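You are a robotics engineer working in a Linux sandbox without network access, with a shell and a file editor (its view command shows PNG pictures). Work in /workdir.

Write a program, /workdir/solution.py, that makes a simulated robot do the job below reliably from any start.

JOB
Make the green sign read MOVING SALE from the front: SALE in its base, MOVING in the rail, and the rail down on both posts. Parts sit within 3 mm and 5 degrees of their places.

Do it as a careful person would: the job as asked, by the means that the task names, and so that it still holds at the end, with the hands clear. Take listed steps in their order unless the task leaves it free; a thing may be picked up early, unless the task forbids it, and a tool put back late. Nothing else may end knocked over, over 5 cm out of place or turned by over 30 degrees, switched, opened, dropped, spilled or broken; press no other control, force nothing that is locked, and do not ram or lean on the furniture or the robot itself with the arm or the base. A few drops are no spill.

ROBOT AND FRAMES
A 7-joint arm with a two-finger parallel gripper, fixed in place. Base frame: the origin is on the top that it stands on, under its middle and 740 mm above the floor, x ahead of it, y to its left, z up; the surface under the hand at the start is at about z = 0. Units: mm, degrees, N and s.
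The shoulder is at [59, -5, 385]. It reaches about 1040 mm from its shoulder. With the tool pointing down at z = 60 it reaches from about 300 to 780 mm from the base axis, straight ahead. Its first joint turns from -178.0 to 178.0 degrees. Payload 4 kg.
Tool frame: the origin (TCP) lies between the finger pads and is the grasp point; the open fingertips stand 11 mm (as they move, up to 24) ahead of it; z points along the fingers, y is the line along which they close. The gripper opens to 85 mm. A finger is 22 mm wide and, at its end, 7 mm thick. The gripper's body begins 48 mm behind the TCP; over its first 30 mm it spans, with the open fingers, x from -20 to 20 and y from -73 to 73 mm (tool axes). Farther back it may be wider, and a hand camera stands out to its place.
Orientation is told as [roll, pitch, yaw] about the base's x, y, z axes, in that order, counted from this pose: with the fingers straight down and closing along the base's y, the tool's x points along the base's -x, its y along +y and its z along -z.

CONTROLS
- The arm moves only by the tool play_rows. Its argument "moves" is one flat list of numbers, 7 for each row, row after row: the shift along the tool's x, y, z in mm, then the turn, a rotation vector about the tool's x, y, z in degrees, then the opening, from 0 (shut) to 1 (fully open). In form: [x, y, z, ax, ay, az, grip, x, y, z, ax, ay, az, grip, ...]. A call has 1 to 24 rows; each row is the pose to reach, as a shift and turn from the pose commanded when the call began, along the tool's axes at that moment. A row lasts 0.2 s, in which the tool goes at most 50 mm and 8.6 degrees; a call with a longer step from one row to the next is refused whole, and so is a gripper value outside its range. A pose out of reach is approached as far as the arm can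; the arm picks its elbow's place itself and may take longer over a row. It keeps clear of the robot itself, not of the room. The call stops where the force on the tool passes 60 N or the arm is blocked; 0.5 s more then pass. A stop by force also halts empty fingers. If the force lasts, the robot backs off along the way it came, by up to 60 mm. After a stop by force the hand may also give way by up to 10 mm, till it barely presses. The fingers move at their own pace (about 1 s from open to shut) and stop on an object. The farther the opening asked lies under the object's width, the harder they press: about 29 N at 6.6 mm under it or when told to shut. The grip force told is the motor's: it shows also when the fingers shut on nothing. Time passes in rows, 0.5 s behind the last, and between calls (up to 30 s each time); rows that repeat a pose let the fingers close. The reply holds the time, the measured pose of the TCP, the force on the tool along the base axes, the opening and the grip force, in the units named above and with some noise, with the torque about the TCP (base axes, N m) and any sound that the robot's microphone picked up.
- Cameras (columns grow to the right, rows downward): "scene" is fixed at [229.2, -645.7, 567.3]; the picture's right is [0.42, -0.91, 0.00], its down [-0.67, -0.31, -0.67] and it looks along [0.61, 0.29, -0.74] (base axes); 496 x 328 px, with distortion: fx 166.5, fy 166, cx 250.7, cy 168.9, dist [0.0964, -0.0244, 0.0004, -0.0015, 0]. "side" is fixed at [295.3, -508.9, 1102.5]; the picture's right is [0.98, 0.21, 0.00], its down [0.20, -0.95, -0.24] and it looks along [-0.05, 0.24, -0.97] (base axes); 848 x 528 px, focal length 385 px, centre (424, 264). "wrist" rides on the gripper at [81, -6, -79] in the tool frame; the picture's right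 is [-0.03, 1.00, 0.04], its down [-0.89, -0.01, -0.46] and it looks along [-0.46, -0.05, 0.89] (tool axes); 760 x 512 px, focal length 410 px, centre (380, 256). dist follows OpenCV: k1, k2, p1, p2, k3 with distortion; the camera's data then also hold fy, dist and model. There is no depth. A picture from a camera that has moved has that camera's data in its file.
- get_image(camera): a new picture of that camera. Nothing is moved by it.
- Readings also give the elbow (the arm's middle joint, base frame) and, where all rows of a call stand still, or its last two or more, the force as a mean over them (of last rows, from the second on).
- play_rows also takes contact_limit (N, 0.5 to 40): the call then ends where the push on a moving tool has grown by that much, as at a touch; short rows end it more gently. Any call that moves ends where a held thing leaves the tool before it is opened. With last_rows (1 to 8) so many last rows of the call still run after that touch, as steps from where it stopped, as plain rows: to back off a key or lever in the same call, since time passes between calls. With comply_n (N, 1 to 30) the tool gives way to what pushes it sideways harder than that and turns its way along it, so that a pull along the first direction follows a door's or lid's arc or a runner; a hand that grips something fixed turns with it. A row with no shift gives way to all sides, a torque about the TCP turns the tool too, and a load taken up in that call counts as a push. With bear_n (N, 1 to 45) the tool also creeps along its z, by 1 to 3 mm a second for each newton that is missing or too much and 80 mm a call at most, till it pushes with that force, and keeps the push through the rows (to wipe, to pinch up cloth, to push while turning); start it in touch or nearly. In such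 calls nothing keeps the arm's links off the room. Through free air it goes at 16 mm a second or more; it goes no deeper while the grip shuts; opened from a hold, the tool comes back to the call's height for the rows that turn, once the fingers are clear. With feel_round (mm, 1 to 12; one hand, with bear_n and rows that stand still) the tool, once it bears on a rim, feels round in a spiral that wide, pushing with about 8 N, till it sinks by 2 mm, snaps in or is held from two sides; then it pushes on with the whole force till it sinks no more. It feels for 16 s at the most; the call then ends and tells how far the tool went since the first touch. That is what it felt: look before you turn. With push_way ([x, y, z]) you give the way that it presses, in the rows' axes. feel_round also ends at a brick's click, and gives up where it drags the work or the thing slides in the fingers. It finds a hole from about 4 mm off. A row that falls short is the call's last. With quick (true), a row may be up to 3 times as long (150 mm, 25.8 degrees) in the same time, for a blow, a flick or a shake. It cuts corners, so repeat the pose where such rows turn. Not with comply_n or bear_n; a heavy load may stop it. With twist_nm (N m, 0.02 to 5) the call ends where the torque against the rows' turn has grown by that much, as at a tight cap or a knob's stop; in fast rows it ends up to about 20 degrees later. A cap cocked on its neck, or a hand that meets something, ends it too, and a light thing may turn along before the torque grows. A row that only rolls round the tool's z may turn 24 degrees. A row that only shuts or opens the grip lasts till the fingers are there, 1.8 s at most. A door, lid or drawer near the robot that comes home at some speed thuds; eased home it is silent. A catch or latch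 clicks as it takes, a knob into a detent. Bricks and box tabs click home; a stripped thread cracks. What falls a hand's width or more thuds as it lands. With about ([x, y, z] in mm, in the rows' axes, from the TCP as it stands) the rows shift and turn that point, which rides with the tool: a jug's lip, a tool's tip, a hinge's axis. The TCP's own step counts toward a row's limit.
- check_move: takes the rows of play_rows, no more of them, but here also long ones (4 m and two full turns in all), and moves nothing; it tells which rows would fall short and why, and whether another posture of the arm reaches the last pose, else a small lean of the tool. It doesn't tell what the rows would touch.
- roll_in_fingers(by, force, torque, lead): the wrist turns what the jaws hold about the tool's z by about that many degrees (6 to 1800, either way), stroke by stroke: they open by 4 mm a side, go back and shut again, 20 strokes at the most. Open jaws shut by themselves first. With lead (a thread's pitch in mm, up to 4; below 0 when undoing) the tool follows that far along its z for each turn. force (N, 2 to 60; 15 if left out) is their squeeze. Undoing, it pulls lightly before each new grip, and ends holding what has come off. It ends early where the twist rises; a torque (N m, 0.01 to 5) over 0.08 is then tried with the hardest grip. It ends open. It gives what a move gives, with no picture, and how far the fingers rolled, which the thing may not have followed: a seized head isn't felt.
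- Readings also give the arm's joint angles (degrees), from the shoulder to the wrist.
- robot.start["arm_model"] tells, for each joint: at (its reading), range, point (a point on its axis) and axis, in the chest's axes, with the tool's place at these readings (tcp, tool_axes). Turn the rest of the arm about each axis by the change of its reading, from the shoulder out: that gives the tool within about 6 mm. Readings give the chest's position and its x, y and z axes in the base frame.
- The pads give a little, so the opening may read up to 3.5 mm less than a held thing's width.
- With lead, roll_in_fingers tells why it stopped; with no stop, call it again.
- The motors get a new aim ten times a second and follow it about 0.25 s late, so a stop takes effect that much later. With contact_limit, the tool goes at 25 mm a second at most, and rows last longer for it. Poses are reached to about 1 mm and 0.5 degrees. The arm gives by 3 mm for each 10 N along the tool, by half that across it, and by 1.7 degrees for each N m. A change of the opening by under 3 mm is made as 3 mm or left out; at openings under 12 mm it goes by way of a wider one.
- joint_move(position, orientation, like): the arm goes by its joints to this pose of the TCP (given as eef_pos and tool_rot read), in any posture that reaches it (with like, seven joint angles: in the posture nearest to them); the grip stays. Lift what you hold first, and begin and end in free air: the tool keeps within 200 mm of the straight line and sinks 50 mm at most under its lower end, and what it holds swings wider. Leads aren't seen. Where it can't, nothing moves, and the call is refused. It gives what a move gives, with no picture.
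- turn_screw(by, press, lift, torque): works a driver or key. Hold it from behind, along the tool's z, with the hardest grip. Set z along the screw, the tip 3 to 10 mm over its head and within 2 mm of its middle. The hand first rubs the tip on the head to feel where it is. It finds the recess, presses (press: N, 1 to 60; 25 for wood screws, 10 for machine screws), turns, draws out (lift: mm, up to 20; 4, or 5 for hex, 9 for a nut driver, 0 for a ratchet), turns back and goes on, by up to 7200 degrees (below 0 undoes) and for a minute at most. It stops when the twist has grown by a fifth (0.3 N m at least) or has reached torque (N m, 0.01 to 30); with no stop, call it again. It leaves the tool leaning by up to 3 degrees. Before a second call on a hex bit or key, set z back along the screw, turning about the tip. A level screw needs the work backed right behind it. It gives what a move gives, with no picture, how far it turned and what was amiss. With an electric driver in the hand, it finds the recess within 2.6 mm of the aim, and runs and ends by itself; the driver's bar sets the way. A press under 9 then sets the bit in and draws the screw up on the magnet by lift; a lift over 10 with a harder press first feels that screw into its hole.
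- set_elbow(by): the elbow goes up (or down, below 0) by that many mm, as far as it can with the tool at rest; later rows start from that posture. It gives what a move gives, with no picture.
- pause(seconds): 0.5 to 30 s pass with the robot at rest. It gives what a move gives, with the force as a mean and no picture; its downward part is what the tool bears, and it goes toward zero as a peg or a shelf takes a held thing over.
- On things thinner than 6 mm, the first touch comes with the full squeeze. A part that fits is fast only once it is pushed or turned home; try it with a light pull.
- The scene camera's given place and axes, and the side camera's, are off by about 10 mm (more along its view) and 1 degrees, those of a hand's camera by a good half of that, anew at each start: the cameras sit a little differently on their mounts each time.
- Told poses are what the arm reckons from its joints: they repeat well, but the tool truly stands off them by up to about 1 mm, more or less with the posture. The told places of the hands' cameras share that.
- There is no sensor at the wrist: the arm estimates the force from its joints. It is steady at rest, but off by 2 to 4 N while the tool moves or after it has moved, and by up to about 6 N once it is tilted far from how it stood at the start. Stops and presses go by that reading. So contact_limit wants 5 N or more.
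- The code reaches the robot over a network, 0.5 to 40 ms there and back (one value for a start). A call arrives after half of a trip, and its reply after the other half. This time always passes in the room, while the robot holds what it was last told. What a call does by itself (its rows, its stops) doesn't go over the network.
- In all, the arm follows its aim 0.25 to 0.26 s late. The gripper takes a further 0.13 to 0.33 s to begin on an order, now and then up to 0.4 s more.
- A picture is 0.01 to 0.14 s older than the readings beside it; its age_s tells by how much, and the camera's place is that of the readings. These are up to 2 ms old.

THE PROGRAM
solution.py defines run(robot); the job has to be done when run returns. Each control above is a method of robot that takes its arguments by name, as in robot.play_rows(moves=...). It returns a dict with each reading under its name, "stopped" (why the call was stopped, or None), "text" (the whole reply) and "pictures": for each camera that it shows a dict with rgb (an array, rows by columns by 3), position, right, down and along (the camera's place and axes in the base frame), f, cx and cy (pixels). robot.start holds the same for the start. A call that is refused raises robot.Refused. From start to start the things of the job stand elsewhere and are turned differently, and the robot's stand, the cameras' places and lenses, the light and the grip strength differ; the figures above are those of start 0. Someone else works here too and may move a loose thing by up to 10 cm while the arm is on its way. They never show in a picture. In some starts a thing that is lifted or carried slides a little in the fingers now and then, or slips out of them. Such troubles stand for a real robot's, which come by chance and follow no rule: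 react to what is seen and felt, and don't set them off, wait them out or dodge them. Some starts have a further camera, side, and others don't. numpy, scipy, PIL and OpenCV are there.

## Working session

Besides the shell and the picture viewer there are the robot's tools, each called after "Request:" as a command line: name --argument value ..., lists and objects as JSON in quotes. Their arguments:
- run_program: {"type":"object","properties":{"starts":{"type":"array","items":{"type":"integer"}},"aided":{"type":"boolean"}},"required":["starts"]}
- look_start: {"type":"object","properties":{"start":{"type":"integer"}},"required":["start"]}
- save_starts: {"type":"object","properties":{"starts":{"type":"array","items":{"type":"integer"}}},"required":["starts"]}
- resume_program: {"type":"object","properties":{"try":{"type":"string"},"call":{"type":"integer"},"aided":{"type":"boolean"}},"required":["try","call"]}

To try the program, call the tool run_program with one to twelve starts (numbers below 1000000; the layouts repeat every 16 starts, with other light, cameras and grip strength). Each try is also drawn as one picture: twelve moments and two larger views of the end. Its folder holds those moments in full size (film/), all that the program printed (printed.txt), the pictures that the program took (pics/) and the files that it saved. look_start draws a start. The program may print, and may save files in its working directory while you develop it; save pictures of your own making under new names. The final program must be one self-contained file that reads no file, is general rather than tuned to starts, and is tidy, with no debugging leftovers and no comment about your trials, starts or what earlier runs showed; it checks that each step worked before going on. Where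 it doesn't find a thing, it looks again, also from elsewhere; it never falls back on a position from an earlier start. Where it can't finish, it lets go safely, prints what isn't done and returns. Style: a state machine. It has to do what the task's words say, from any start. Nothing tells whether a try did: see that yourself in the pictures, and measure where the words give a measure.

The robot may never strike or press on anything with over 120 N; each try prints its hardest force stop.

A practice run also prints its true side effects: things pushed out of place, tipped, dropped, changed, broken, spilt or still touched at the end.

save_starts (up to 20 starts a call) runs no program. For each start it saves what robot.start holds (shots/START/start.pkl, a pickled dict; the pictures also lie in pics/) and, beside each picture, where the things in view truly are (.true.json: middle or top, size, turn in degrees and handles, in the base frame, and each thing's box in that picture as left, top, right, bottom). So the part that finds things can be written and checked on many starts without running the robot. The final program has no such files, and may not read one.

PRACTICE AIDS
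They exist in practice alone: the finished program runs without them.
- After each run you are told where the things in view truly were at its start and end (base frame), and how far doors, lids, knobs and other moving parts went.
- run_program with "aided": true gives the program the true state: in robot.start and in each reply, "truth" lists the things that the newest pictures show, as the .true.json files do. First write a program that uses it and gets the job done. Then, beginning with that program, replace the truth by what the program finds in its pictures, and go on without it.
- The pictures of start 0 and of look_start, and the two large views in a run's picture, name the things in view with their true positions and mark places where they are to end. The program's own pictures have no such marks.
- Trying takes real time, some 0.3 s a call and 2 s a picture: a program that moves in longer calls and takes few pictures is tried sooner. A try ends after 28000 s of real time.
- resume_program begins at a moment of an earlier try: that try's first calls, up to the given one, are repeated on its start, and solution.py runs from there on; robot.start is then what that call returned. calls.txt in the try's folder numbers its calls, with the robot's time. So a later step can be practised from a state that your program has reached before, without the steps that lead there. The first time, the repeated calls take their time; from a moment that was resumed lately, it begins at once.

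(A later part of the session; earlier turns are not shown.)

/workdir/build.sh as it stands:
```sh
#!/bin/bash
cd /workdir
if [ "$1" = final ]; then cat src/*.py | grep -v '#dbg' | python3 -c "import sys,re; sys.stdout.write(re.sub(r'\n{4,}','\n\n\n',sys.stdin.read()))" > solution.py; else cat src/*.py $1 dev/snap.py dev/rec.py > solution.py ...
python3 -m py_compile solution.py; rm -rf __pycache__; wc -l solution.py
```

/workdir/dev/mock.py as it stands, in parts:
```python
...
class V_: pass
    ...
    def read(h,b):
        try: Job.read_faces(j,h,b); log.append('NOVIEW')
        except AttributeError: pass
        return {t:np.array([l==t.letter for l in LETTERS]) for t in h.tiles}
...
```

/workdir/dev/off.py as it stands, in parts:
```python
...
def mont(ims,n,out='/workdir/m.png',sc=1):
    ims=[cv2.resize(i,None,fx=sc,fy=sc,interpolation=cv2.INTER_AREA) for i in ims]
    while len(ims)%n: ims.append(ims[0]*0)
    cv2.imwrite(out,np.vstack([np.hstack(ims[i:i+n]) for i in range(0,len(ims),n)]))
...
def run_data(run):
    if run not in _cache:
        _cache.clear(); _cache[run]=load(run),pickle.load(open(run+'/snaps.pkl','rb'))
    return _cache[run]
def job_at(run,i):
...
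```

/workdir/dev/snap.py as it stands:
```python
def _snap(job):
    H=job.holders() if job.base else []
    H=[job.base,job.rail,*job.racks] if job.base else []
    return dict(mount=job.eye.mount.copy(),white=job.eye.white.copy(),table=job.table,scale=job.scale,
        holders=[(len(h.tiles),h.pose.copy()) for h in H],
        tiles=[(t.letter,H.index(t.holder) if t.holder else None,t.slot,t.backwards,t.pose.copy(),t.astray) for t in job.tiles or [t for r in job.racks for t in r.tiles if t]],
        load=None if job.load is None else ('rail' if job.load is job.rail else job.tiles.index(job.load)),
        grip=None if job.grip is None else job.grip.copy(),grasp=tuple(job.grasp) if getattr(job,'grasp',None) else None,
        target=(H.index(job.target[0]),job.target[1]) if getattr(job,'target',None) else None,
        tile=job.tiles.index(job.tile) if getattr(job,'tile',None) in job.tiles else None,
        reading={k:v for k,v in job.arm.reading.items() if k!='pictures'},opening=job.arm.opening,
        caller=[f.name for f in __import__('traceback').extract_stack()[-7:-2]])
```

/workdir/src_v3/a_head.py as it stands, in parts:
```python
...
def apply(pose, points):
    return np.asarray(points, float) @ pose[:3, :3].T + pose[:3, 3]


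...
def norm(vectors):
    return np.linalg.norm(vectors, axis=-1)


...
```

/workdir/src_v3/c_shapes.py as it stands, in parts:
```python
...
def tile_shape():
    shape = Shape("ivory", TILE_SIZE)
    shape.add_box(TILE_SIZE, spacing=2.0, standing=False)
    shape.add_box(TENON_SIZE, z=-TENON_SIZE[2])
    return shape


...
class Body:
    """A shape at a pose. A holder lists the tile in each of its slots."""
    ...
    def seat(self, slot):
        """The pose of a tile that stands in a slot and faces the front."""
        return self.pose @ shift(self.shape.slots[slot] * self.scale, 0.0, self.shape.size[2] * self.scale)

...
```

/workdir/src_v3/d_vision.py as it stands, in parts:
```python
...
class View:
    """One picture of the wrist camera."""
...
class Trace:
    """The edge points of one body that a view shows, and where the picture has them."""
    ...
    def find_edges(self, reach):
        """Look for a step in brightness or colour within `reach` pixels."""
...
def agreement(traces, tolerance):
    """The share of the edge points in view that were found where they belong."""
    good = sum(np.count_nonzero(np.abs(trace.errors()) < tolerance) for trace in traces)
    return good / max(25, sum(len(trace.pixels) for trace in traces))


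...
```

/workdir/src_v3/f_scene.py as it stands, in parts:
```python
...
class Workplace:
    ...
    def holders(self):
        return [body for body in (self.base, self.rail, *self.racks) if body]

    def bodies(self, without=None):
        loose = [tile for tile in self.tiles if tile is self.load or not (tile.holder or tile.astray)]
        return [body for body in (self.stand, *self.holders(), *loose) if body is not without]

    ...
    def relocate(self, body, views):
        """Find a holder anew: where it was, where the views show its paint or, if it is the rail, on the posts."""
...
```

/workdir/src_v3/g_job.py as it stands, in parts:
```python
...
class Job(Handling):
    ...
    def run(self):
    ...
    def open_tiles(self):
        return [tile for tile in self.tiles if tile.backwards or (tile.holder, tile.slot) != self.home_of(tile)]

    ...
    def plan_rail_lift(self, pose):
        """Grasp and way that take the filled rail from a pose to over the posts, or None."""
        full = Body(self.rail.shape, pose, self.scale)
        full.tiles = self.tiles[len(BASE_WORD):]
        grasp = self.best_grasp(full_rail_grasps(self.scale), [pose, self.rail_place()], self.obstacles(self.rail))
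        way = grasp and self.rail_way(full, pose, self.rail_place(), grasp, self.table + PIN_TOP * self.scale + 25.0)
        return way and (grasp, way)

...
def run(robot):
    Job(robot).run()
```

Request:
run_program --starts '[38,39,40,41,43,44,48,50,35,36]' --aided true

```text
start 38: the program ran to its end; ended at 587 s after 349 calls; force stops 0; side effects: none; picture: runs/020_start38/film.png
truly, at the start (base frame, mm): sign rail middle [301.0, 48.0, 5.0], turned -136.0 degrees; letter tile middle [184.0, -402.0, 41.0], turned 3.0 degrees; letter tile middle [702.0, 42.0, 41.0], turned 23.0 degrees; letter tile middle [614.0, 254.0, 41.0], turned 41.0 degrees; letter tile middle [98.0, -253.0, 41.0], turned 76.0 degrees; letter tile middle [641.0, 16.0, 41.0], turned 23.0 degrees; letter tile middle [564.0, 211.0, 41.0], turned 41.0 degrees; letter tile middle [113.0, -189.0, 41.0], turned 76.0 degrees; letter tile middle [119.0, -405.0, 41.0], turned 3.0 degrees; letter tile middle [250.0, -399.0, 41.0], turned 4.0 degrees; letter tile middle [762.0, 68.0, 41.0], turned 23.0 degrees; sign base middle [402.0, -58.0, 63.0], turned -135.0 degrees; tile rack middle [184.0, -402.0, 5.0], turned -177.0 degrees; tile rack middle [105.0, -221.0, 5.0], turned -104.0 degrees
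truly, at the end (base frame, mm): sign rail middle [380.0, 58.0, 16.0], turned -136.0 degrees; letter tile middle [462.0, 1.0, 49.0], turned -135.0 degrees; letter tile middle [422.0, -38.0, 49.0], turned -135.0 degrees; letter tile middle [383.0, -78.0, 49.0], turned -135.0 degrees; letter tile middle [344.0, -118.0, 49.0], turned -135.0 degrees; letter tile middle [479.0, 155.0, 59.0], turned -136.0 degrees; letter tile middle [439.0, 116.0, 56.0], turned -136.0 degrees; letter tile middle [399.0, 76.0, 53.0], turned -136.0 degrees; letter tile middle [359.0, 38.0, 50.0], turned -136.0 degrees; letter tile middle [320.0, -1.0, 48.0], turned -136.0 degrees; letter tile middle [222.0, -104.0, 35.0], turned 44.0 degrees; sign base middle [402.0, -58.0, 63.0], turned -135.0 degrees; tile rack middle [702.0, 42.0, 5.0], turned -157.0 degrees; tile rack middle [589.0, 232.0, 5.0], turned -139.0 degrees; tile rack middle [105.0, -221.0, 5.0], turned -104.0 degrees
real 580 s cpu 20 s

start 39: the program ran to its end; ended at 566 s after 344 calls; force stops 0; side effects: none; picture: runs/020_start39/film.png
truly, at the start (base frame, mm): sign rail middle [324.0, 163.0, 9.0], turned -136.0 degrees; letter tile middle [429.0, -189.0, 45.0], turned 57.0 degrees; letter tile middle [708.0, 300.0, 45.0], turned 43.0 degrees; letter tile middle [557.0, 419.0, 45.0], turned 78.0 degrees; letter tile middle [232.0, -208.0, 45.0], turned 56.0 degrees; letter tile middle [660.0, 255.0, 45.0], turned 43.0 degrees; letter tile middle [544.0, 354.0, 45.0], turned 78.0 degrees; letter tile middle [269.0, -154.0, 45.0], turned 53.0 degrees; letter tile middle [393.0, -244.0, 45.0], turned 57.0 degrees; letter tile middle [464.0, -133.0, 45.0], turned 57.0 degrees; letter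 tile middle [755.0, 346.0, 45.0], turned 43.0 degrees; tile rack middle [429.0, -189.0, 9.0], turned -123.0 degrees; sign base middle [441.0, 75.0, 67.0], turned -129.0 degrees; tile rack middle [251.0, -181.0, 9.0], turned -124.0 degrees
truly, at the end (base frame, mm): sign rail middle [363.0, 155.0, 9.0], turned -136.0 degrees; letter tile middle [493.0, 141.0, 53.0], turned -129.0 degrees; letter tile middle [458.0, 97.0, 53.0], turned -129.0 degrees; letter tile middle [424.0, 53.0, 53.0], turned -129.0 degrees; letter tile middle [388.0, 10.0, 53.0], turned -129.0 degrees; letter tile middle [463.0, 252.0, 45.0], turned -136.0 degrees; letter tile middle [423.0, 213.0, 45.0], turned -136.0 degrees; letter tile middle [383.0, 174.0, 45.0], turned -136.0 degrees; letter tile middle [343.0, 136.0, 45.0], turned -136.0 degrees; letter tile middle [303.0, 97.0, 45.0], turned -136.0 degrees; letter tile middle [263.0, 58.0, 45.0], turned -136.0 degrees; sign base middle [441.0, 75.0, 67.0], turned -129.0 degrees; tile rack middle [429.0, -189.0, 9.0], turned -123.0 degrees; tile rack middle [251.0, -181.0, 9.0], turned -124.0 degrees; tile rack middle [708.0, 300.0, 9.0], turned -137.0 degrees
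real 570 s cpu 19 s

start 40: the program ran to its end; ended at 543 s after 322 calls; force stops 0; side effects: none; picture: runs/020_start40/film.png
truly, at the start (base frame, mm): sign rail middle [383.0, 175.0, 8.0], turned -130.0 degrees; letter tile middle [400.0, -203.0, 42.0], turned 65.0 degrees; letter tile middle [704.0, 292.0, 42.0], turned 34.0 degrees; letter tile middle [642.0, 413.0, 42.0], turned 35.0 degrees; letter tile middle [209.0, -190.0, 42.0], turned 48.0 degrees; letter tile middle [652.0, 256.0, 42.0], turned 34.0 degrees; letter tile middle [590.0, 377.0, 42.0], turned 35.0 degrees; letter tile middle [252.0, -142.0, 42.0], turned 45.0 degrees; letter tile middle [373.0, -261.0, 42.0], turned 67.0 degrees; letter tile middle [427.0, -146.0, 42.0], turned 69.0 degrees; letter tile middle [757.0, 328.0, 42.0], turned 34.0 degrees; tile rack middle [616.0, 395.0, 8.0], turned -145.0 degrees; sign base middle [453.0, 67.0, 64.0], turned -134.0 degrees; tile rack middle [704.0, 292.0, 8.0], turned -146.0 degrees
truly, at the end (base frame, mm): sign rail middle [408.0, 142.0, 8.0], turned -131.0 degrees; letter tile middle [510.0, 125.0, 50.0], turned -134.0 degrees; letter tile middle [471.0, 86.0, 50.0], turned -134.0 degrees; letter tile middle [434.0, 48.0, 50.0], turned -134.0 degrees; letter tile middle [397.0, 9.0, 50.0], turned -134.0 degrees; letter tile middle [497.0, 243.0, 42.0], turned -131.0 degrees; letter tile middle [462.0, 203.0, 42.0], turned -131.0 degrees; letter tile middle [426.0, 163.0, 42.0], turned -131.0 degrees; letter tile middle [391.0, 122.0, 42.0], turned -131.0 degrees; letter tile middle [355.0, 82.0, 42.0], turned -131.0 degrees; letter tile middle [320.0, 41.0, 42.0], turned -131.0 degrees; sign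 base middle [453.0, 67.0, 64.0], turned -134.0 degrees; tile rack middle [400.0, -203.0, 8.0], turned -115.0 degrees; tile rack middle [704.0, 292.0, 8.0], turned -146.0 degrees; tile rack middle [616.0, 395.0, 8.0], turned -145.0 degrees; tile rack middle [230.0, -166.0, 8.0], turned -132.0 degrees
real 538 s cpu 19 s

start 41: the program ran to its end; ended at 1277 s after 598 calls; force stops 0; side effects: none; picture: runs/020_start41/film.png
truly, at the start (base frame, mm): sign rail middle [306.0, 99.0, 7.0], turned 52.0 degrees; letter tile middle [114.0, -426.0, 41.0], turned 47.0 degrees; letter tile middle [599.0, 84.0, 41.0], turned 53.0 degrees; letter tile middle [577.0, 205.0, 41.0], turned 50.0 degrees; letter tile middle [-3.0, -258.0, 41.0], turned 47.0 degrees; letter tile middle [561.0, 34.0, 41.0], turned 53.0 degrees; letter tile middle [537.0, 157.0, 41.0], turned 50.0 degrees; letter tile middle [40.0, -212.0, 41.0], turned 47.0 degrees; letter tile middle [71.0, -473.0, 41.0], turned 47.0 degrees; letter tile middle [157.0, -380.0, 41.0], turned 47.0 degrees; letter tile middle [638.0, 134.0, 41.0], turned 49.0 degrees; tile rack middle [557.0, 181.0, 7.0], turned -130.0 degrees; tile rack middle [599.0, 84.0, 7.0], turned -127.0 degrees
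truly, at the end (base frame, mm): sign rail middle [362.0, 130.0, 7.0], turned 52.0 degrees; letter tile middle [387.0, -53.0, 49.0], turned -133.0 degrees; letter tile middle [351.0, -92.0, 49.0], turned -133.0 degrees; letter tile middle [314.0, -131.0, 49.0], turned -133.0 degrees; letter tile middle [278.0, -170.0, 49.0], turned -133.0 degrees; letter tile middle [445.0, 235.0, 41.0], turned -128.0 degrees; letter tile middle [412.0, 193.0, 41.0], turned -128.0 degrees; letter tile middle [276.0, 307.0, 2.0], turned -80.0 degrees; letter tile middle [71.0, -473.0, 41.0], turned 47.0 degrees; letter tile middle [157.0, -380.0, 41.0], turned 47.0 degrees; letter tile middle [638.0, 134.0, 41.0], turned 49.0 degrees; tile rack middle [557.0, 181.0, 7.0], turned -130.0 degrees
SEAT_TILE: the arm did not arrive (the held thing left the tool; the commanded pose is now the measured one)
SEAT_TILE: the arm did not arrive (the held thing left the tool; the commanded pose is now the measured one)
PARK_TILE: the arm did not arrive (the held thing left the tool; the commanded pose is now the measured one)
FETCH_TILE: the fingers missed the part
PARK_TILE: the arm did not arrive (the held thing left the tool; the commanded pose is now the measured one)
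Not done: letter V, letter I, letter N, letter G, the rail on the posts
real 1256 s cpu 193 s

start 43: the program ran to its end; ended at 612 s after 362 calls; force stops 0; side effects: none; picture: runs/020_start43/film.png
truly, at the start (base frame, mm): sign rail middle [89.0, 339.0, 9.0], turned -91.0 degrees; letter tile middle [434.0, -66.0, 45.0], turned 75.0 degrees; letter tile middle [475.0, 604.0, 45.0], turned 77.0 degrees; letter tile middle [264.0, 709.0, 45.0], turned 120.0 degrees; letter tile middle [322.0, -53.0, 45.0], turned 83.0 degrees; letter tile middle [460.0, 540.0, 45.0], turned 77.0 degrees; letter tile middle [292.0, 650.0, 45.0], turned 116.0 degrees; letter tile middle [331.0, 13.0, 45.0], turned -101.0 degrees; letter tile middle [417.0, -129.0, 45.0], turned 75.0 degrees; letter tile middle [452.0, -3.0, 45.0], turned 75.0 degrees; letter tile middle [490.0, 668.0, 45.0], turned 77.0 degrees; sign base middle [313.0, 302.0, 68.0], turned -91.0 degrees; tile rack middle [475.0, 604.0, 9.0], turned -103.0 degrees
truly, at the end (base frame, mm): sign rail middle [130.0, 396.0, 9.0], turned -79.0 degrees; letter tile middle [314.0, 386.0, 53.0], turned -91.0 degrees; letter tile middle [313.0, 331.0, 53.0], turned -91.0 degrees; letter tile middle [312.0, 274.0, 53.0], turned -91.0 degrees; letter tile middle [312.0, 219.0, 53.0], turned -91.0 degrees; letter tile middle [103.0, 533.0, 45.0], turned -79.0 degrees; letter tile middle [113.0, 478.0, 45.0], turned -79.0 degrees; letter tile middle [124.0, 423.0, 45.0], turned -79.0 degrees; letter tile middle [135.0, 368.0, 45.0], turned -79.0 degrees; letter tile middle [146.0, 314.0, 45.0], turned -79.0 degrees; letter tile middle [156.0, 260.0, 45.0], turned -79.0 degrees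; sign base middle [313.0, 302.0, 68.0], turned -91.0 degrees; tile rack middle [475.0, 604.0, 9.0], turned -103.0 degrees; tile rack middle [278.0, 679.0, 9.0], turned -64.0 degrees; tile rack middle [327.0, -20.0, 9.0], turned -97.0 degrees
real 588 s cpu 20 s

start 44: the program ran to its end; ended at 570 s after 349 calls; force stops 0; side effects: none; picture: runs/020_start44/film.png
truly, at the start (base frame, mm): sign rail middle [376.0, -98.0, 3.0], turned -48.0 degrees; letter tile middle [807.0, -212.0, 37.0], turned 130.0 degrees; letter tile middle [339.0, 303.0, 37.0], turned 131.0 degrees; letter tile middle [196.0, 258.0, 37.0], turned 146.0 degrees; letter tile middle [695.0, -303.0, 37.0], turned 160.0 degrees; letter tile middle [380.0, 256.0, 37.0], turned 131.0 degrees; letter tile middle [247.0, 224.0, 37.0], turned 146.0 degrees; letter tile middle [637.0, -282.0, 37.0], turned 160.0 degrees; letter tile middle [847.0, -259.0, 37.0], turned 130.0 degrees; letter tile middle [767.0, -165.0, 37.0], turned 130.0 degrees; letter tile middle [299.0, 349.0, 37.0], turned 131.0 degrees; sign base middle [485.0, 9.0, 58.0], turned -42.0 degrees; tile rack middle [666.0, -292.0, 3.0], turned -20.0 degrees
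truly, at the end (base frame, mm): sign rail middle [384.0, -108.0, 3.0], turned -49.0 degrees; letter tile middle [427.0, 61.0, 44.0], turned -42.0 degrees; letter tile middle [466.0, 26.0, 44.0], turned -42.0 degrees; letter tile middle [505.0, -9.0, 44.0], turned -42.0 degrees; letter tile middle [544.0, -43.0, 44.0], turned -42.0 degrees; letter tile middle [297.0, -10.0, 37.0], turned -49.0 degrees; letter tile middle [332.0, -49.0, 37.0], turned -49.0 degrees; letter tile middle [366.0, -88.0, 37.0], turned -49.0 degrees; letter tile middle [401.0, -127.0, 37.0], turned -49.0 degrees; letter tile middle [435.0, -166.0, 37.0], turned -49.0 degrees; letter tile middle [471.0, -206.0, 37.0], turned -49.0 degrees; sign base middle [486.0, 9.0, 58.0], turned -42.0 degrees; tile rack middle [666.0, -292.0, 3.0], turned -20.0 degrees; tile rack middle [807.0, -212.0, 3.0], turned -50.0 degrees; tile rack middle [339.0, 303.0, 3.0], turned -49.0 degrees
real 571 s cpu 21 s

start 48: the program ran to its end; ended at 548 s after 337 calls; force stops 0; side effects: none; picture: runs/020_start48/film.png
truly, at the start (base frame, mm): sign rail middle [200.0, -349.0, 11.0], turned -87.0 degrees; letter tile middle [472.0, -620.0, 46.0], turned -89.0 degrees; letter tile middle [442.0, 70.0, 46.0], turned 134.0 degrees; letter tile middle [308.0, 41.0, 46.0], turned 87.0 degrees; letter tile middle [298.0, -687.0, 46.0], turned 67.0 degrees; letter tile middle [487.0, 23.0, 46.0], turned 134.0 degrees; letter tile middle [304.0, -24.0, 46.0], turned 87.0 degrees; letter tile middle [323.0, -627.0, 46.0], turned -116.0 degrees; letter tile middle [476.0, -685.0, 46.0], turned 93.0 degrees; letter tile middle [469.0, -554.0, 46.0], turned 97.0 degrees; letter tile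 middle [397.0, 117.0, 46.0], turned 134.0 degrees; tile rack middle [310.0, -657.0, 11.0], turned -112.0 degrees; sign base middle [348.0, -312.0, 69.0], turned -92.0 degrees; tile rack middle [472.0, -620.0, 11.0], turned -87.0 degrees
truly, at the end (base frame, mm): sign rail middle [270.0, -335.0, 11.0], turned -90.0 degrees; letter tile middle [352.0, -228.0, 54.0], turned -93.0 degrees; letter tile middle [349.0, -284.0, 54.0], turned -92.0 degrees; letter tile middle [347.0, -340.0, 54.0], turned -93.0 degrees; letter tile middle [345.0, -394.0, 54.0], turned -93.0 degrees; letter tile middle [270.0, -197.0, 47.0], turned -90.0 degrees; letter tile middle [270.0, -252.0, 46.0], turned -90.0 degrees; letter tile middle [270.0, -308.0, 46.0], turned -90.0 degrees; letter tile middle [271.0, -363.0, 46.0], turned -90.0 degrees; letter tile middle [271.0, -419.0, 46.0], turned -90.0 degrees; letter tile middle [271.0, -474.0, 47.0], turned -90.0 degrees; sign base middle [348.0, -312.0, 69.0], turned -92.0 degrees; tile rack middle [472.0, -620.0, 11.0], turned -87.0 degrees; tile rack middle [310.0, -657.0, 11.0], turned -112.0 degrees; tile rack middle [306.0, 9.0, 11.0], turned -93.0 degrees
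real 554 s cpu 21 s

start 50: the program ran to its end; ended at 569 s after 341 calls; force stops 0; side effects: none; picture: runs/020_start50/film.png
truly, at the start (base frame, mm): sign rail middle [344.0, 116.0, 2.0], turned -141.0 degrees; letter tile middle [310.0, -322.0, 35.0], turned 41.0 degrees; letter tile middle [733.0, 105.0, 35.0], turned 38.0 degrees; letter tile middle [561.0, 374.0, 35.0], turned 26.0 degrees; letter tile middle [233.0, -241.0, 35.0], turned 41.0 degrees; letter tile middle [684.0, 67.0, 35.0], turned 38.0 degrees; letter tile middle [506.0, 347.0, 35.0], turned 26.0 degrees; letter tile middle [279.0, -200.0, 35.0], turned 41.0 degrees; letter tile middle [260.0, -358.0, 35.0], turned 38.0 degrees; letter tile middle [359.0, -285.0, 35.0], turned 36.0 degrees; letter tile middle [781.0, 143.0, 35.0], turned 38.0 degrees; sign base middle [473.0, 31.0, 56.0], turned -130.0 degrees; tile rack middle [733.0, 105.0, 2.0], turned -142.0 degrees; tile rack middle [533.0, 360.0, 2.0], turned -154.0 degrees
truly, at the end (base frame, mm): sign rail middle [376.0, 143.0, 2.0], turned -141.0 degrees; letter tile middle [524.0, 92.0, 43.0], turned -130.0 degrees; letter tile middle [490.0, 52.0, 43.0], turned -130.0 degrees; letter tile middle [456.0, 12.0, 43.0], turned -130.0 degrees; letter tile middle [423.0, -28.0, 43.0], turned -130.0 degrees; letter tile middle [477.0, 226.0, 35.0], turned -141.0 degrees; letter tile middle [437.0, 193.0, 35.0], turned -141.0 degrees; letter tile middle [397.0, 160.0, 35.0], turned -140.0 degrees; letter tile middle [356.0, 127.0, 35.0], turned -140.0 degrees; letter tile middle [316.0, 94.0, 35.0], turned -140.0 degrees; letter tile middle [276.0, 60.0, 35.0], turned -140.0 degrees; sign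 base middle [473.0, 31.0, 56.0], turned -130.0 degrees; tile rack middle [733.0, 105.0, 2.0], turned -142.0 degrees; tile rack middle [256.0, -221.0, 2.0], turned -139.0 degrees; tile rack middle [310.0, -322.0, 2.0], turned -144.0 degrees
real 563 s cpu 17 s

start 35: the program ran to its end; ended at 662 s after 378 calls; force stops 0; side effects: none; picture: runs/020_start35/film.png
truly, at the start (base frame, mm): sign rail middle [298.0, 8.0, 9.0], turned -141.0 degrees; letter tile middle [197.0, -362.0, 44.0], turned 9.0 degrees; letter tile middle [651.0, -10.0, 44.0], turned 43.0 degrees; letter tile middle [622.0, 198.0, 44.0], turned 38.0 degrees; letter tile middle [61.0, -248.0, 44.0], turned 1.0 degrees; letter tile middle [605.0, -52.0, 44.0], turned 43.0 degrees; letter tile middle [572.0, 159.0, 44.0], turned 41.0 degrees; letter tile middle [124.0, -247.0, 44.0], turned 1.0 degrees; letter tile middle [135.0, -372.0, 44.0], turned 9.0 degrees; letter tile middle [259.0, -352.0, 44.0], turned 5.0 degrees; letter tile middle [697.0, 33.0, 44.0], turned 43.0 degrees; tile rack middle [597.0, 178.0, 9.0], turned -142.0 degrees
truly, at the end (base frame, mm): sign rail middle [374.0, -35.0, 38.0], turned -132.0 degrees; letter tile middle [417.0, -41.0, 51.0], turned -133.0 degrees; letter tile middle [382.0, -81.0, 51.0], turned -132.0 degrees; letter tile middle [346.0, -120.0, 51.0], turned -132.0 degrees; letter tile middle [309.0, -159.0, 51.0], turned -132.0 degrees; letter tile middle [464.0, 63.0, 72.0], turned -132.0 degrees; letter tile middle [428.0, 24.0, 72.0], turned -132.0 degrees; letter tile middle [392.0, -15.0, 72.0], turned -132.0 degrees; letter tile middle [356.0, -54.0, 72.0], turned -132.0 degrees; letter tile middle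 [320.0, -94.0, 72.0], turned -132.0 degrees; letter tile middle [284.0, -133.0, 72.0], turned -131.0 degrees; sign base middle [363.0, -100.0, 65.0], turned -132.0 degrees; tile rack middle [651.0, -10.0, 9.0], turned -137.0 degrees; tile rack middle [197.0, -362.0, 9.0], turned -171.0 degrees; tile rack middle [597.0, 178.0, 9.0], turned -142.0 degrees; tile rack middle [92.0, -248.0, 9.0], turned -179.0 degrees
real 658 s cpu 34 s

start 36: the program ran to its end; ended at 675 s after 380 calls; force stops 0; side effects: none; picture: runs/020_start36/film.png
truly, at the start (base frame, mm): sign rail middle [326.0, -59.0, 6.0], turned -45.0 degrees; letter tile middle [769.0, -141.0, 40.0], turned 155.0 degrees; letter tile middle [323.0, 312.0, 40.0], turned 147.0 degrees; letter tile middle [143.0, 250.0, 40.0], turned 180.0 degrees; letter tile middle [573.0, -267.0, 40.0], turned 119.0 degrees; letter tile middle [377.0, 278.0, 40.0], turned 147.0 degrees; letter tile middle [207.0, 249.0, 40.0], turned 180.0 degrees; letter tile middle [543.0, -211.0, 40.0], turned 119.0 degrees; letter tile middle [829.0, -163.0, 40.0], turned 159.0 degrees; letter tile middle [710.0, -119.0, 40.0], turned 159.0 degrees; letter tile middle [270.0, 346.0, 40.0], turned 147.0 degrees; tile rack middle [323.0, 312.0, 6.0], turned -33.0 degrees; sign base middle [408.0, 46.0, 62.0], turned -45.0 degrees; tile rack middle [175.0, 250.0, 6.0], turned 0.0 degrees
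truly, at the end (base frame, mm): sign rail middle [361.0, -69.0, 12.0], turned -49.0 degrees; letter tile middle [350.0, 103.0, 48.0], turned -44.0 degrees; letter tile middle [388.0, 65.0, 48.0], turned -44.0 degrees; letter tile middle [427.0, 27.0, 48.0], turned -45.0 degrees; letter tile middle [465.0, -10.0, 48.0], turned -44.0 degrees; letter tile middle [247.0, 4.0, 1.0], turned -41.0 degrees; letter tile middle [283.0, -38.0, 1.0], turned -39.0 degrees; letter tile middle [314.0, -79.0, 1.0], turned -38.0 degrees; letter tile middle [349.0, -118.0, 1.0], turned -45.0 degrees; letter tile middle [379.0, -166.0, 1.0], turned -42.0 degrees; letter tile middle [416.0, -201.0, 1.0], turned -41.0 degrees; sign base middle [408.0, 46.0, 62.0], turned -45.0 degrees; tile rack middle [558.0, -239.0, 6.0], turned -61.0 degrees; tile rack middle [323.0, 312.0, 6.0], turned -33.0 degrees; tile rack middle [770.0, -141.0, 6.0], turned -21.0 degrees; tile rack middle [175.0, 249.0, 6.0], turned 0.0 degrees
real 672 s cpu 36 s
```

```bash
cd /workdir && ./build.sh && grep -H "DROP" runs/020_*/notes.txt | cut -c6-; sed -n '/TROUBLE/,$p' runs/020_start41/notes.txt | grep -v "relocate\|refit\|CHOOSE" | cut -c1-170; python3 - <<'E'
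exec(open('dev/off.py').read())
ims=[]
for r in (38,35,36,40):
    f=sorted(glob.glob(f'runs/020_start{r}/pics/*wrist.png')); ims+=[cv2.imread(x) for x in (f[-1],f[-3])]
mont(ims,2,sc=0.8)
E
```

```text
1722 solution.py
020_start35/notes.txt:339 DROP 10 15
020_start35/notes.txt:341 DROPPED AT [156.63 103.66 157.38] [ -0.06   0.25 157.02]
020_start36/notes.txt:339 DROP 8 14
020_start36/notes.txt:341 DROPPED AT [-126.12  110.4   158.74] [ -0.44   0.   158.89]
020_start38/notes.txt:310 DROP 7 14
020_start38/notes.txt:312 DROPPED AT [ 98.49 146.93 163.24] [  0.22  -0.02 162.65]
020_start39/notes.txt:307 DROP 5 13
020_start39/notes.txt:309 DROPPED AT [ -5.31 143.71 163.56] [ -0.52   0.42 162.95]
020_start40/notes.txt:282 DROP 6 12
020_start40/notes.txt:284 DROPPED AT [ 39.26 123.69 159.29] [ -0.2   -0.38 159.24]
020_start43/notes.txt:317 DROP 3 16
020_start43/notes.txt:319 DROPPED AT [127.26 161.02 163.59] [ -0.55  -0.07 163.29]
020_start44/notes.txt:310 DROP 3 13
020_start44/notes.txt:312 DROPPED AT [-19.2  153.29 155.72] [ -1.5   -0.24 155.74]
020_start48/notes.txt:300 DROP 8 13
020_start48/notes.txt:302 DROPPED AT [-36.41 150.1  162.68] [  0.28   0.37 162.58]
020_start50/notes.txt:303 DROP 0 13
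020_start50/notes.txt:304 DROPPED AT [ -6.11 146.51 154.48] [ -0.45  -0.56 154.37]
61 TROUBLE the arm did not arrive (the held thing left the tool; the commanded pose is now the measured one)
61 RECOVER 114.1
83 FIND_TILE 146.3
98   close 4 68.265 0.882 [387.11 -77.38  31.33] [0.01 1.   0.02]
98 FETCH_TILE 190.5
98 PARK [434.87 374.77   8.26] [0. 0. 1.] [  72.26   77.55    0.     66.35   48.63   75.98 -147.32]
98 TILE S 47.574 9.683 [-48.38  55.67   0.   122.94 -65.75  34.67  -0.73] lean 34.12
105   picked 0.83 [-0.13  0.62 -0.01] [-0.37  0.   -0.03] y 0.06 47.5
107 PARK_TILE 218.3
113   load [0. 0. 0.] 47.5
115   set down [ 0.26  0.16 -0.43] [-0.1  1.2  0.8] True
118 FIND_TILE 238.6
133   close 4 48.839 0.865 [435.91 374.38   7.77] [0.   0.01 1.  ]
133 FETCH_TILE 270.4
133 TILE S 11.418 0.318 [44.88 57.54  0.   82.24 -0.08 45.22 -0.62] lean 5.0
139   picked 0.91 [ 0.72 -0.21  0.  ] [ 0.04  0.01 -0.15] y -0.28 11.5
141 SEAT_TILE 294.1
145   load [0. 0. 0.] 11.5
147   lower 0 0 [ 0.57 -0.1  -0.24] [ 0.19 -2.41  6.5 ] False
151   seated 1.0
151 FETCH_TILE 309.9
151 TILE A 11.418 0.835 [   4.48   52.7     0.     94.1   -16.3    27.43 -117.75] lean 10.0
161   picked 0.76 [ 0.74 -0.28 -0.  ] [0.01 0.01 0.  ] y -0.11 11.5
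163 SEAT_TILE 331.1
168   load [0. 0. 0.] 11.5
170   lower 0 0 [ 0.79 -0.24 -0.01] [-0.01 -2.34  6.2 ] False
174   seated 0.769
174 FETCH_TILE 353.3
174 TILE L 11.418 1.472 [  18.66   52.77    0.     93.94  -12.15   25.2  -138.27] lean 10.0
184   picked 0.83 [-0.96  0.46 -0.  ] [-0.02 -0.01 -0.05] y 0.15 11.5
186 SEAT_TILE 375.2
191   load [0. 0. 0.] 11.5
193   lower 0 0 [-0.05 -0.26 -0.02] [-0.92 -1.95  9.8 ] False
197   seated 0.769
197 FETCH_TILE 399.4
197 TILE E 11.418 2.241 [-110.32   45.01    0.    127.49  -15.21   22.11   -7.6 ] lean 15.0
207   picked 0.85 [-0.31  0.07 -0.02] [-0.02  0.01  0.02] y -0.01 11.5
209 SEAT_TILE 416.3
211       >> heard: thud | stopped: the held thing left the tool; the commanded pose is now the measured one
211 TROUBLE the arm did not arrive (the held thing left the tool; the commanded pose is now the measured one)
211 RECOVER 418.8
233 FIND_TILE 449.2
249   close 4 57.196 0.94 [  -4.41 -218.13   23.28] [-0.11  0.95 -0.29]
249 FETCH_TILE 488.9
249 PARK [  27.85 -368.59    2.55] [ 0. -1.  0.] [ -73.51   61.01    0.    113.6    61.8    37.27 -171.7 ]
249 TILE E 47.574 12.009 [-103.39   53.21    0.    134.68   34.93   11.93 -173.78] lean 18.94
256   picked 0.00 [-0.  0. -0.] [0. 0. 0.] y 0.17 47.5
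258 PARK_TILE 522.0
264   set down [ 0.38 -0.52  0.41] [1.2 2.5 0.1] True
267 FIND_TILE 536.6
286   close 4 68.557 0.873 [  27.61 -368.14    3.26] [-0.   -1.    0.01]
286 FETCH_TILE 580.4
286 PARK [ -11.1  -403.77    8.26] [0. 0. 1.] [-111.93   84.84    0.     44.94  -15.14  103.39  165.81]
286 TILE E 47.574 10.309 [-125.     61.59    0.    107.99  -49.06   41.09  -13.77] lean 35.0
294   picked 0.62 [ 0.28 -0.   -0.03] [0.14 0.   0.02] y -0.0 47.5
296 PARK_TILE 608.9
298       >> heard: thud | stopped: the held thing left the tool; the commanded pose is now the measured one
298 TROUBLE the arm did not arrive (the held thing left the tool; the commanded pose is now the measured one)
298 RECOVER 612.4
320 FIND_TILE 645.3
338   close 4 73.086 0.778 [  28.79 -377.79    2.94] [0.03 1.   0.02]
338 FETCH_TILE 694.6
338 PARK [ -11.1  -403.77    8.26] [0. 0. 1.] [-110.92   75.45    0.     60.21  -13.37   87.78  -13.22]
338 TILE E 47.574 9.897 [-124.92   69.      0.     90.99  -37.27   59.88  162.95] lean 45.0
347   picked 0.96 [ 0.   -0.33 -0.01] [ 0. -0.  0.] y -0.42 47.5
349 PARK_TILE 732.0
356   set down [-0.01  0.07  0.72] [-1.1  3.3  1.2] True
359 FIND_TILE 753.8
376   close 4 49.369 0.929 [ -10.93 -403.59    8.35] [ 0.   -0.01  1.  ]
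376 FETCH_TILE 795.0
376 TILE E 11.418 1.858 [-110.87   47.57    0.    120.54  -64.57   15.72  -45.96] lean 15.0
383   picked 0.98 [ 0.68  0.16 -0.  ] [ 0.07  0.01 -0.05] y 0.04 11.5
385 SEAT_TILE 821.6
390   load [0. 0. 0.] 11.5
392   lower 0 0 [ 0.43 -0.21 -0.42] [ 0.93  0.18 10.9 ] False
396   seated 0.769
396 SHIFT_RAIL 842.3
396 SHIFT -60.0 20.0 0.0 1.103 15.0
405   picked 0.48 [-0.01  0.32 -0.01] [ 0.02 -0.02 -0.07] y -0.11 32.4
410   set down [0.2  0.08 0.17] [2.9 1.5 2. ] True
414 FETCH_TILE 866.4
414 TILE M 11.418 0.363 [   3.87   51.78    0.     95.24   -0.     32.98 -131.34] lean 0.001
424   picked 0.88 [-0.8  -0.64 -0.01] [ 0.02 -0.    0.1 ] y 0.03 11.5
426 SEAT_TILE 887.3
431   load [0. 0. 0.] 11.5
433   lower 0 0 [ 0.01 -0.2   0.12] [-0.31 -0.75  5.8 ] False
437   seated 1.0
437 FETCH_TILE 908.4
437 TILE O 11.418 0.363 [  18.23   51.74    0.     95.36    0.     32.89 -148.55] lean 0.002
447   picked 0.86 [-0.76 -0.22 -0.02] [ 0.08 -0.    0.05] y 0.11 11.5
449 SEAT_TILE 929.4
454   load [ 9.5  -0.5  -0.75] 11.5
456   lower 0 0 [-0.04 -0.11  0.04] [-1.4  -0.96  7.  ] False
460   seated 0.838
460 FETCH_TILE 951.5
460 TILE V 11.418 2.493 [-107.71   46.1     0.    133.44  -24.51   20.42   -0.56] lean 20.0
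470 TROUBLE the fingers missed the part
470 RECOVER 968.4
493 FIND_TILE 1001.0
509   close 4 47.214 0.89 [  65.98 -186.3    40.96] [-0.93  0.01 -0.38]
509 FETCH_TILE 1039.5
509 PARK [350.01 289.91  55.84] [-0.  0. -1.] [  63.98   54.41    0.    108.7    45.35   34.18 -150.72]
509 TILE V 11.418 4.309 [-109.21   61.05    0.    119.97  -19.92   42.02   -0.16] lean 42.976
516   picked 0.00 [ 0. -0.  0.] [ 0. -0.  0.] y -0.33 11.5
518 PARK_TILE 1072.4
524   load [-0.5  -1.   -8.25] 11.5
526   set down [-0.35 -0.09  9.03] [0.7 1.8 3.5] True
529 FIND_TILE 1094.3
546   close 4 41.381 0.849 [363.22 276.23  56.93] [-0.01  0.01 -1.  ]
546 FETCH_TILE 1137.0
546 PARK [378.3  318.2   20.63] [-1. -0.  0.] [ 20.35  66.64   0.    93.12 -50.95  55.84 157.67]
546 TILE V 11.418 5.668 [ 72.96  64.51   0.   100.36  51.44  53.32  16.78] lean 45.0
553   picked 0.74 [0.32 0.19 0.03] [ 0.06  0.   -0.  ] y 0.07 11.5
555 PARK_TILE 1171.5
559   load [0. 0. 0.] 11.5
561   set down [ 0.08  0.31 -0.65] [-1.4  0.5  2. ] True
564 FIND_TILE 1192.7
582   close 4 54.587 0.944 [378.73 318.37  20.61] [-1. -0. -0.]
582 FETCH_TILE 1231.1
582 PARK [378.3  318.2    8.26] [0. 0. 1.] [  72.67   65.14    0.     91.18   46.96   58.96 -155.47]
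582 TILE V 11.418 4.662 [75.58 68.01  0.   87.33 44.63 60.4  24.49] lean 45.0
590   picked 0.93 [-0.09 -0.4  -0.  ] [ 0.01 -0.    0.01] y 0.15 11.5
592 PARK_TILE 1261.7
595       >> heard: thud | stopped: the held thing left the tool; the commanded pose is now the measured one
595 TROUBLE the arm did not arrive (the held thing left the tool; the commanded pose is now the measured one)
595 GIVE_UP 1272.3
```

View /workdir/m.png

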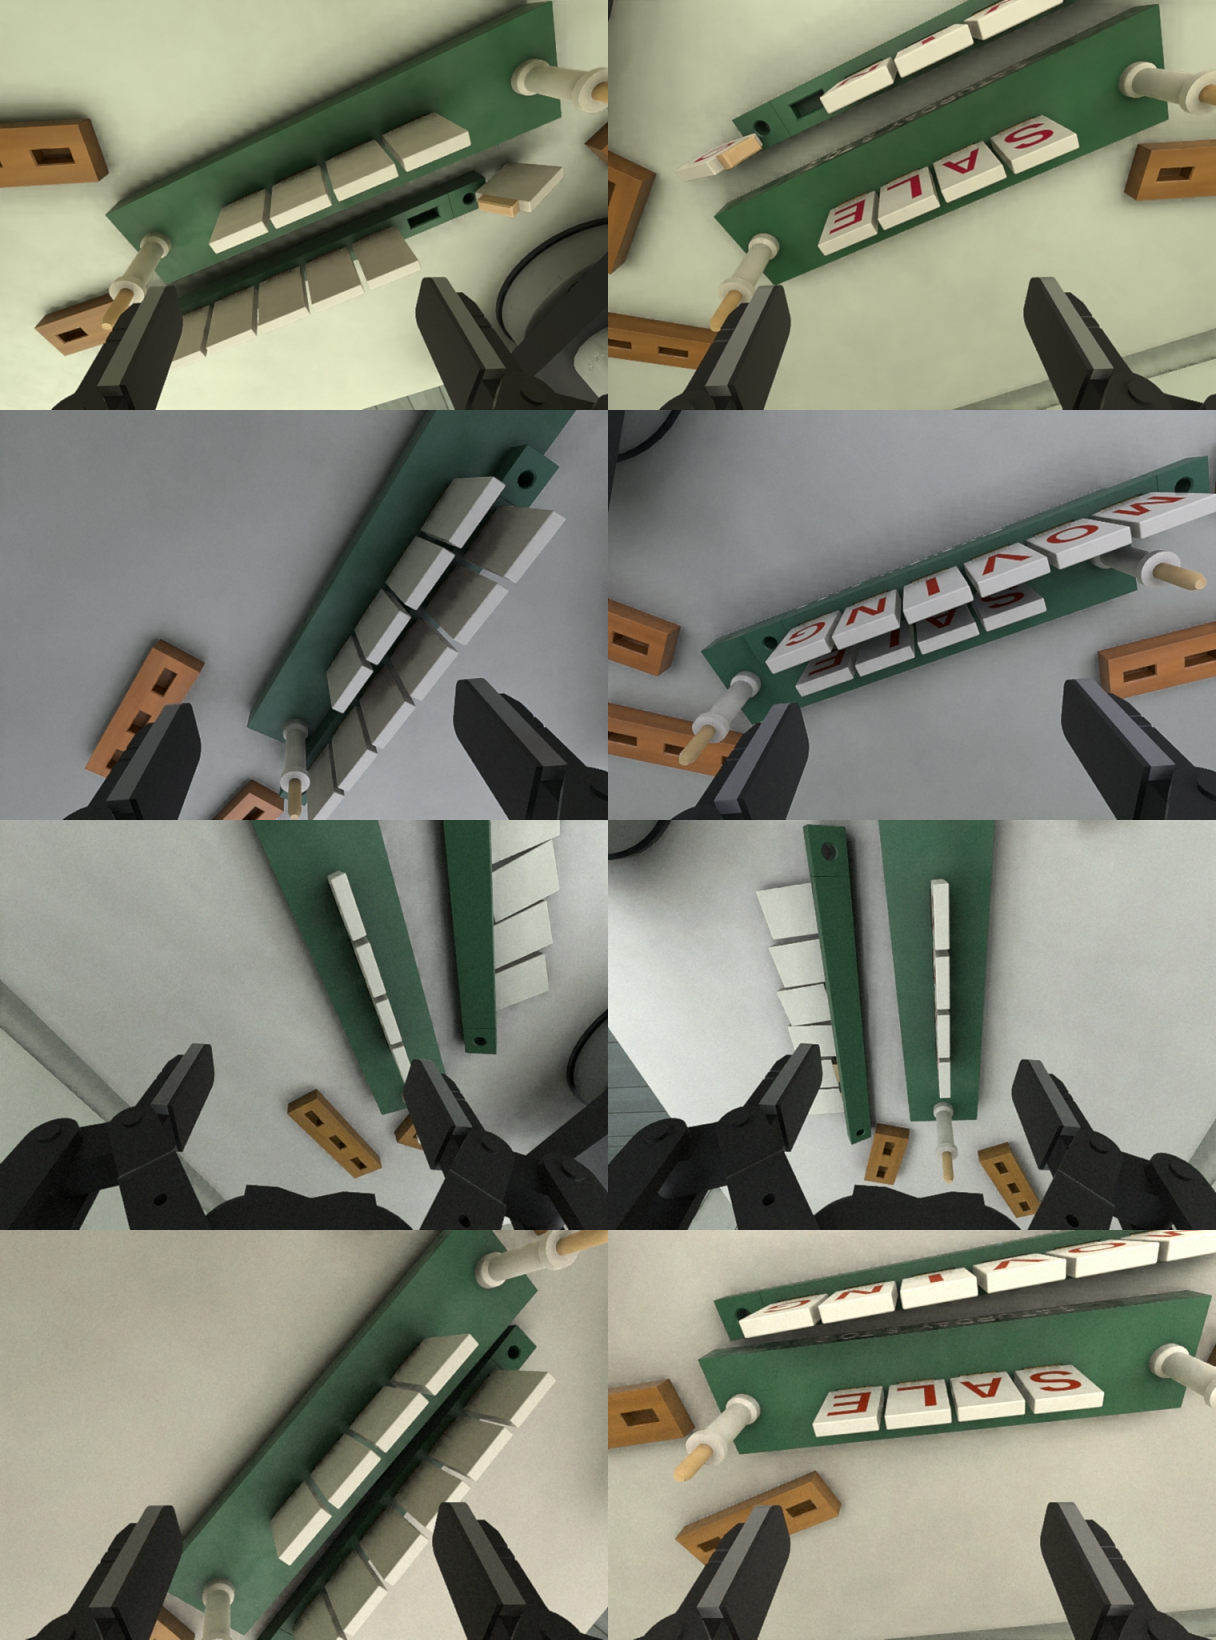

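```bash
cd /workdir && cat > /tmp/t30.py <<'E'
exec(open('dev/off.py').read())
cv2.setNumThreads(1)
def overviews(run):
    L,S=run_data(run); I=[i for i,s in S.items() if 'overview' in s['caller'] and s['tiles']]
    return [I[k:k+6] for k in range(0,len(I)-5,6)]
def setup(run,I):
    L,S=run_data(run); j,v=job_at(run,I[-1])
    V=[View(j.eye,L[i][2]['pictures']['wrist'],j.arm.gap) for i in I]
    T=[t for i in I for t in L[i][2].get('truth',[])]
    return j,V,T
def one(run):
    out=[]
    for I in overviews(run):
        j,V,T=setup(run,I)
        tr=next(t for t in T if t['name']=='sign rail')
        for h in j.holders():
            try: j.relocate(h,V)
            except Trouble as e: out.append('FAIL%d'%h.shape.size[0])
        err=norm(apply(j.rail.pose,[0,0,11*j.scale])-tr['centre'])
        P=np.array([t['centre'] for t in T if t['name']=='letter tile'])
        yes,no=[],[]
        for h in j.holders():
            for s in range(len(h.tiles)):
                b=Body(tile_shape(),h.seat(s),j.scale)
                tr_=[Trace(v,b,j.bodies(),False).find_edges(3) for v in V]
                (yes if norm(P-apply(b.pose,[0,0,25*j.scale])).min()<5 else no).append(agreement(tr_,1.3))
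        out.append('\n  %s rail err %.1f yes %s no %s'%(run[-11:],err,np.sort(yes)[:4],np.sort(no)[::-1][:4]))
        if '020' in run and not j.open_tiles(): out.append('lift %s'%bool(j.plan_rail_lift(j.rail.pose)))
    print(*out,end='',flush=True)
if __name__=='__main__':
    from multiprocessing import Pool
    with Pool(2) as p: p.map(one,sys.argv[1:],chunksize=1)
E
time python3 /tmp/t30.py runs/020_* runs/019_start4[267] runs/018_start{10,33}
```

```text
  020_start35 rail err 102.7 yes [0.45 0.73 0.79 0.96] no [0.68 0.66 0.63 0.44] lift TrueFAIL420 
  020_start36 rail err 155.6 yes [0.76 0.8  0.89 1.  ] no [0.37 0.33 0.3  0.3 ] lift TrueFAIL420 
  020_start38 rail err 150.0 yes [0.77 0.79 0.97 0.98] no [0.35 0.34 0.32 0.32] lift True
  020_start39 rail err 1.3 yes [0.85 0.87 0.89 0.9 ] no [0.45 0.4  0.38 0.38] lift True
  020_start40 rail err 1.3 yes [0.85 0.88 0.89 0.89] no [0.53 0.29 0.28 0.27] lift False
  020_start43 rail err 1.2 yes [0.86 0.88 0.88 0.91] no [0.5  0.45 0.39 0.35] lift True
  020_start44 rail err 1.9 yes [0.8  0.83 0.88 0.89] no [0.28 0.26 0.26 0.25] lift True
  020_start48 rail err 0.4 yes [0.76 0.8  0.85 0.86] no [0.32 0.3  0.28 0.27] lift False
  020_start41 rail err 1.1 yes [0.83 0.87 0.89 0.9 ] no [0.38 0.33 0.3  0.29] 
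  020_start41 rail err 0.7 yes [0.85 0.85 0.86 0.89] no [0.47 0.38 0.35 0.32] 
  020_start41 rail err 0.9 yes [0.86 0.86 0.88 0.89] no [0.4  0.34 0.31 0.31] 
  020_start41 rail err 0.5 yes [0.82 0.83 0.88 0.91] no [0.4  0.35 0.32 0.29]
  020_start50 rail err 1.5 yes [0.83 0.84 0.86 0.89] no [0.52 0.43 0.35 0.32] lift True
  019_start42 rail err 0.7 yes [0.51 0.8  0.81 0.82] no [0.38 0.35 0.34 0.34] 
  019_start42 rail err 0.9 yes [0.85 0.86 0.87 0.88] no [0.54 0.38 0.38 0.31]
  019_start46 rail err 0.6 yes [0.81 0.88 0.93 0.94] no [0.53 0.52 0.51 0.5 ]
  018_start10 rail err 1.0 yes [0.78 0.83 0.83 0.83] no [0.44 0.35 0.28 0.27] 
  018_start10 rail err 0.6 yes [0.37 0.78 0.8  0.83] no [0.45 0.38 0.31 0.29]
  019_start47 rail err 0.6 yes [0.77 0.85 0.85 0.88] no [0.42 0.41 0.41 0.39] 
  019_start47 rail err 0.8 yes [0.73 0.79 0.83 0.86] no [0.4  0.39 0.39 0.35] 
  019_start47 rail err 0.6 yes [0.64 0.77 0.8  0.81] no [0.33 0.31 0.31 0.3 ]
  018_start33 rail err 1.9 yes [0.72 0.88 0.91 0.95] no [0.37 0.34 0.33 0.3 ] 
  018_start33 rail err 1.4 yes [0.83 0.85 0.87 0.91] no [0.43 0.38 0.37 0.36] 
  018_start33 rail err 1.2 yes [0.85 0.86 0.87 0.89] no [0.45 0.43 0.41 0.41]
real	2m41.728s
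user	5m11.637s
sys	0m1.348s
```

```bash
cd /workdir && for r in runs/01[6-9]_*; do n=$(grep " load \[" $r/notes.txt | grep -vc "\[0. 0. 0.\]"); s=$(grep -c "TROUBLE.*left the tool" $r/notes.txt); echo "${r:5} slides $n slips $s | $(grep -A4 " SHIFT " $r/notes.txt | grep "set down" | sed 's/.*set down//; s/\] .*/]/' | tr '\n' ' ') | $(grep -A1 SEAT_RAIL $r/notes.txt | grep lower | head -1| sed 's/.*lower//') | $(grep " load \[" $r/notes.txt | grep -v "\[0. 0. 0.\]" | sed 's/.*load \[ *//; s/ .*//' | tr '\n' ' ')"; done
```

```text
016_start1 slides 0 slips 0 |  |  | 
016_start10 slides 0 slips 0 |  |  | 
016_start13 slides 0 slips 0 |  |  | 
016_start14 slides 0 slips 1 |  |  | 
016_start15 slides 0 slips 0 |  |  | 
016_start30 slides 1 slips 0 |  |  | -1.5 
016_start31 slides 0 slips 0 |  |  | 
016_start32 slides 0 slips 0 |  |  | 
016_start34 slides 1 slips 1 |  |  | 0.5 
016_start35 slides 0 slips 0 |  |  | 
016_start37 slides 0 slips 0 |  |  | 
016_start4 slides 0 slips 0 |  |  | 
017_start1 slides 1 slips 0 |  |  | 1. 
017_start10 slides 2 slips 1 |  |  | 18. 2. 
017_start13 slides 3 slips 4 |  |  | 1. 3. 7.5 
017_start14 slides 2 slips 0 |  |  | 2. 11. 
017_start15 slides 1 slips 0 |  |  | 6.5 
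017_start34 slides 4 slips 0 |  |  | 8.5 11. 7. 3. 
017_start35 slides 2 slips 0 |  |  | 1.5 -14. 
017_start4 slides 3 slips 0 |  |  | 6. 2.5 2.5 
018_start10 slides 4 slips 2 |  [ 0.46 -0.52 -0.09]  |  0 0 [ 0.73 -0.09  0.3 ] [-1.49  0.62  2.5 ] False | 2.5 5. 1. 6. 
018_start13 slides 3 slips 0 |  [ 0.21 -0.16  0.1 ]  |  0 0 [-0.38  0.22  0.09] [2.28 2.33 4.7 ] False | 9.5 6. 13. 
018_start15 slides 2 slips 0 |  [-0.31 -0.44  0.11]  |  0 0 [ 0.03 -0.17 -0.01] [ 2.43 -0.14  3.3 ] False | 6. 6.5 
018_start33 slides 4 slips 3 |  [ 0.67  0.33 -0.8 ]  |  0 0 [-0.18  0.06  0.25] [ 0.61 -1.15  6.5 ] False | 3. 3.5 5.5 4. 
018_start35 slides 2 slips 0 |  [ 0.19 -0.1   0.22]  |  0 0 [ 0.33  0.46 -0.14] [0.36 0.05 3.5 ] False | 1.5 1. 
018_start36 slides 0 slips 0 |  [ 0.36 -0.4  -0.17]  |  0 0 [ 0.23  0.03 -0.08] [-0.2   1.77  4.9 ] False | 
018_start38 slides 4 slips 0 |  [ 0.32  0.65 -0.38]  |  0 0 [-0.47  0.34 -0.5 ] [-0.21 -0.36  2.3 ] False | 11. 10. 0. 6.5 
018_start39 slides 0 slips 0 |  [-0.21 -0.33  0.07]  |  0 0 [-0.35  0.27 -0.16] [2.01 0.21 2.7 ] False | 
018_start40 slides 0 slips 0 |  |  0 0 [-0.09 -0.08  0.33] [2.34 0.17 6.3 ] False | 
018_start41 slides 2 slips 0 |  [-0.1   0.33 -0.1 ]  |  0 0 [ 0.01 -0.15  0.3 ] [-1.72 -2.7   8.6 ] False | 7.5 8.5 
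019_start42 slides 5 slips 2 |  [-0.62 -0.18  0.18]  |  0 0 [ 0.18 -0.13  0.52] [-2.69  0.7   5.2 ] False | 7. 5. 4.5 2. 7.5 
019_start43 slides 0 slips 0 |  [-0.17 -0.26  0.39]  |  0 0 [ 0.    0.22 -0.23] [-0.85 -3.21  3.2 ] False | 
019_start44 slides 0 slips 0 |  |  0 0 [0.27 0.36 0.08] [0.09 0.35 2.9 ] False | 
019_start45 slides 0 slips 0 |  [ 0.51  0.4  -0.05]  |  0 0 [ 0.31  0.22 -0.16] [ 0.57 -1.27  2.6 ] False | 
019_start46 slides 4 slips 1 |  [-0.07 -0.08  0.03]  |  0 0 [-0.73  0.27  0.04] [-0.53 -0.92  3.6 ] False | 8.5 4.5 4. 12. 
019_start47 slides 5 slips 3 |  [0.37 0.24 0.14]  |  0 0 [-0.05 -0.21  0.4 ] [ 1.72 -0.12  4.7 ] False | 2. 6.5 13.5 7.5 5. 
019_start48 slides 0 slips 0 |  |  0 0 [-0.38  0.17 -0.29] [-0.4   0.08  4.3 ] False | 
019_start49 slides 0 slips 0 |  [0.25 0.23 0.43]  |  0 0 [0.77 0.05 0.25] [ 1.61 -2.61  1.7 ] False | 
019_start50 slides 1 slips 0 |  [-0.41 -0.72 -0.54]  |  0 0 [ 0.35  0.17 -0.68] [1.59 1.99 4.3 ] False | 4.5 
019_start51 slides 0 slips 0 |  [-0.6   0.02  0.1 ]  |  0 0 [0.   0.25 0.22] [-0.08 -1.56  7.6 ] False | 
```

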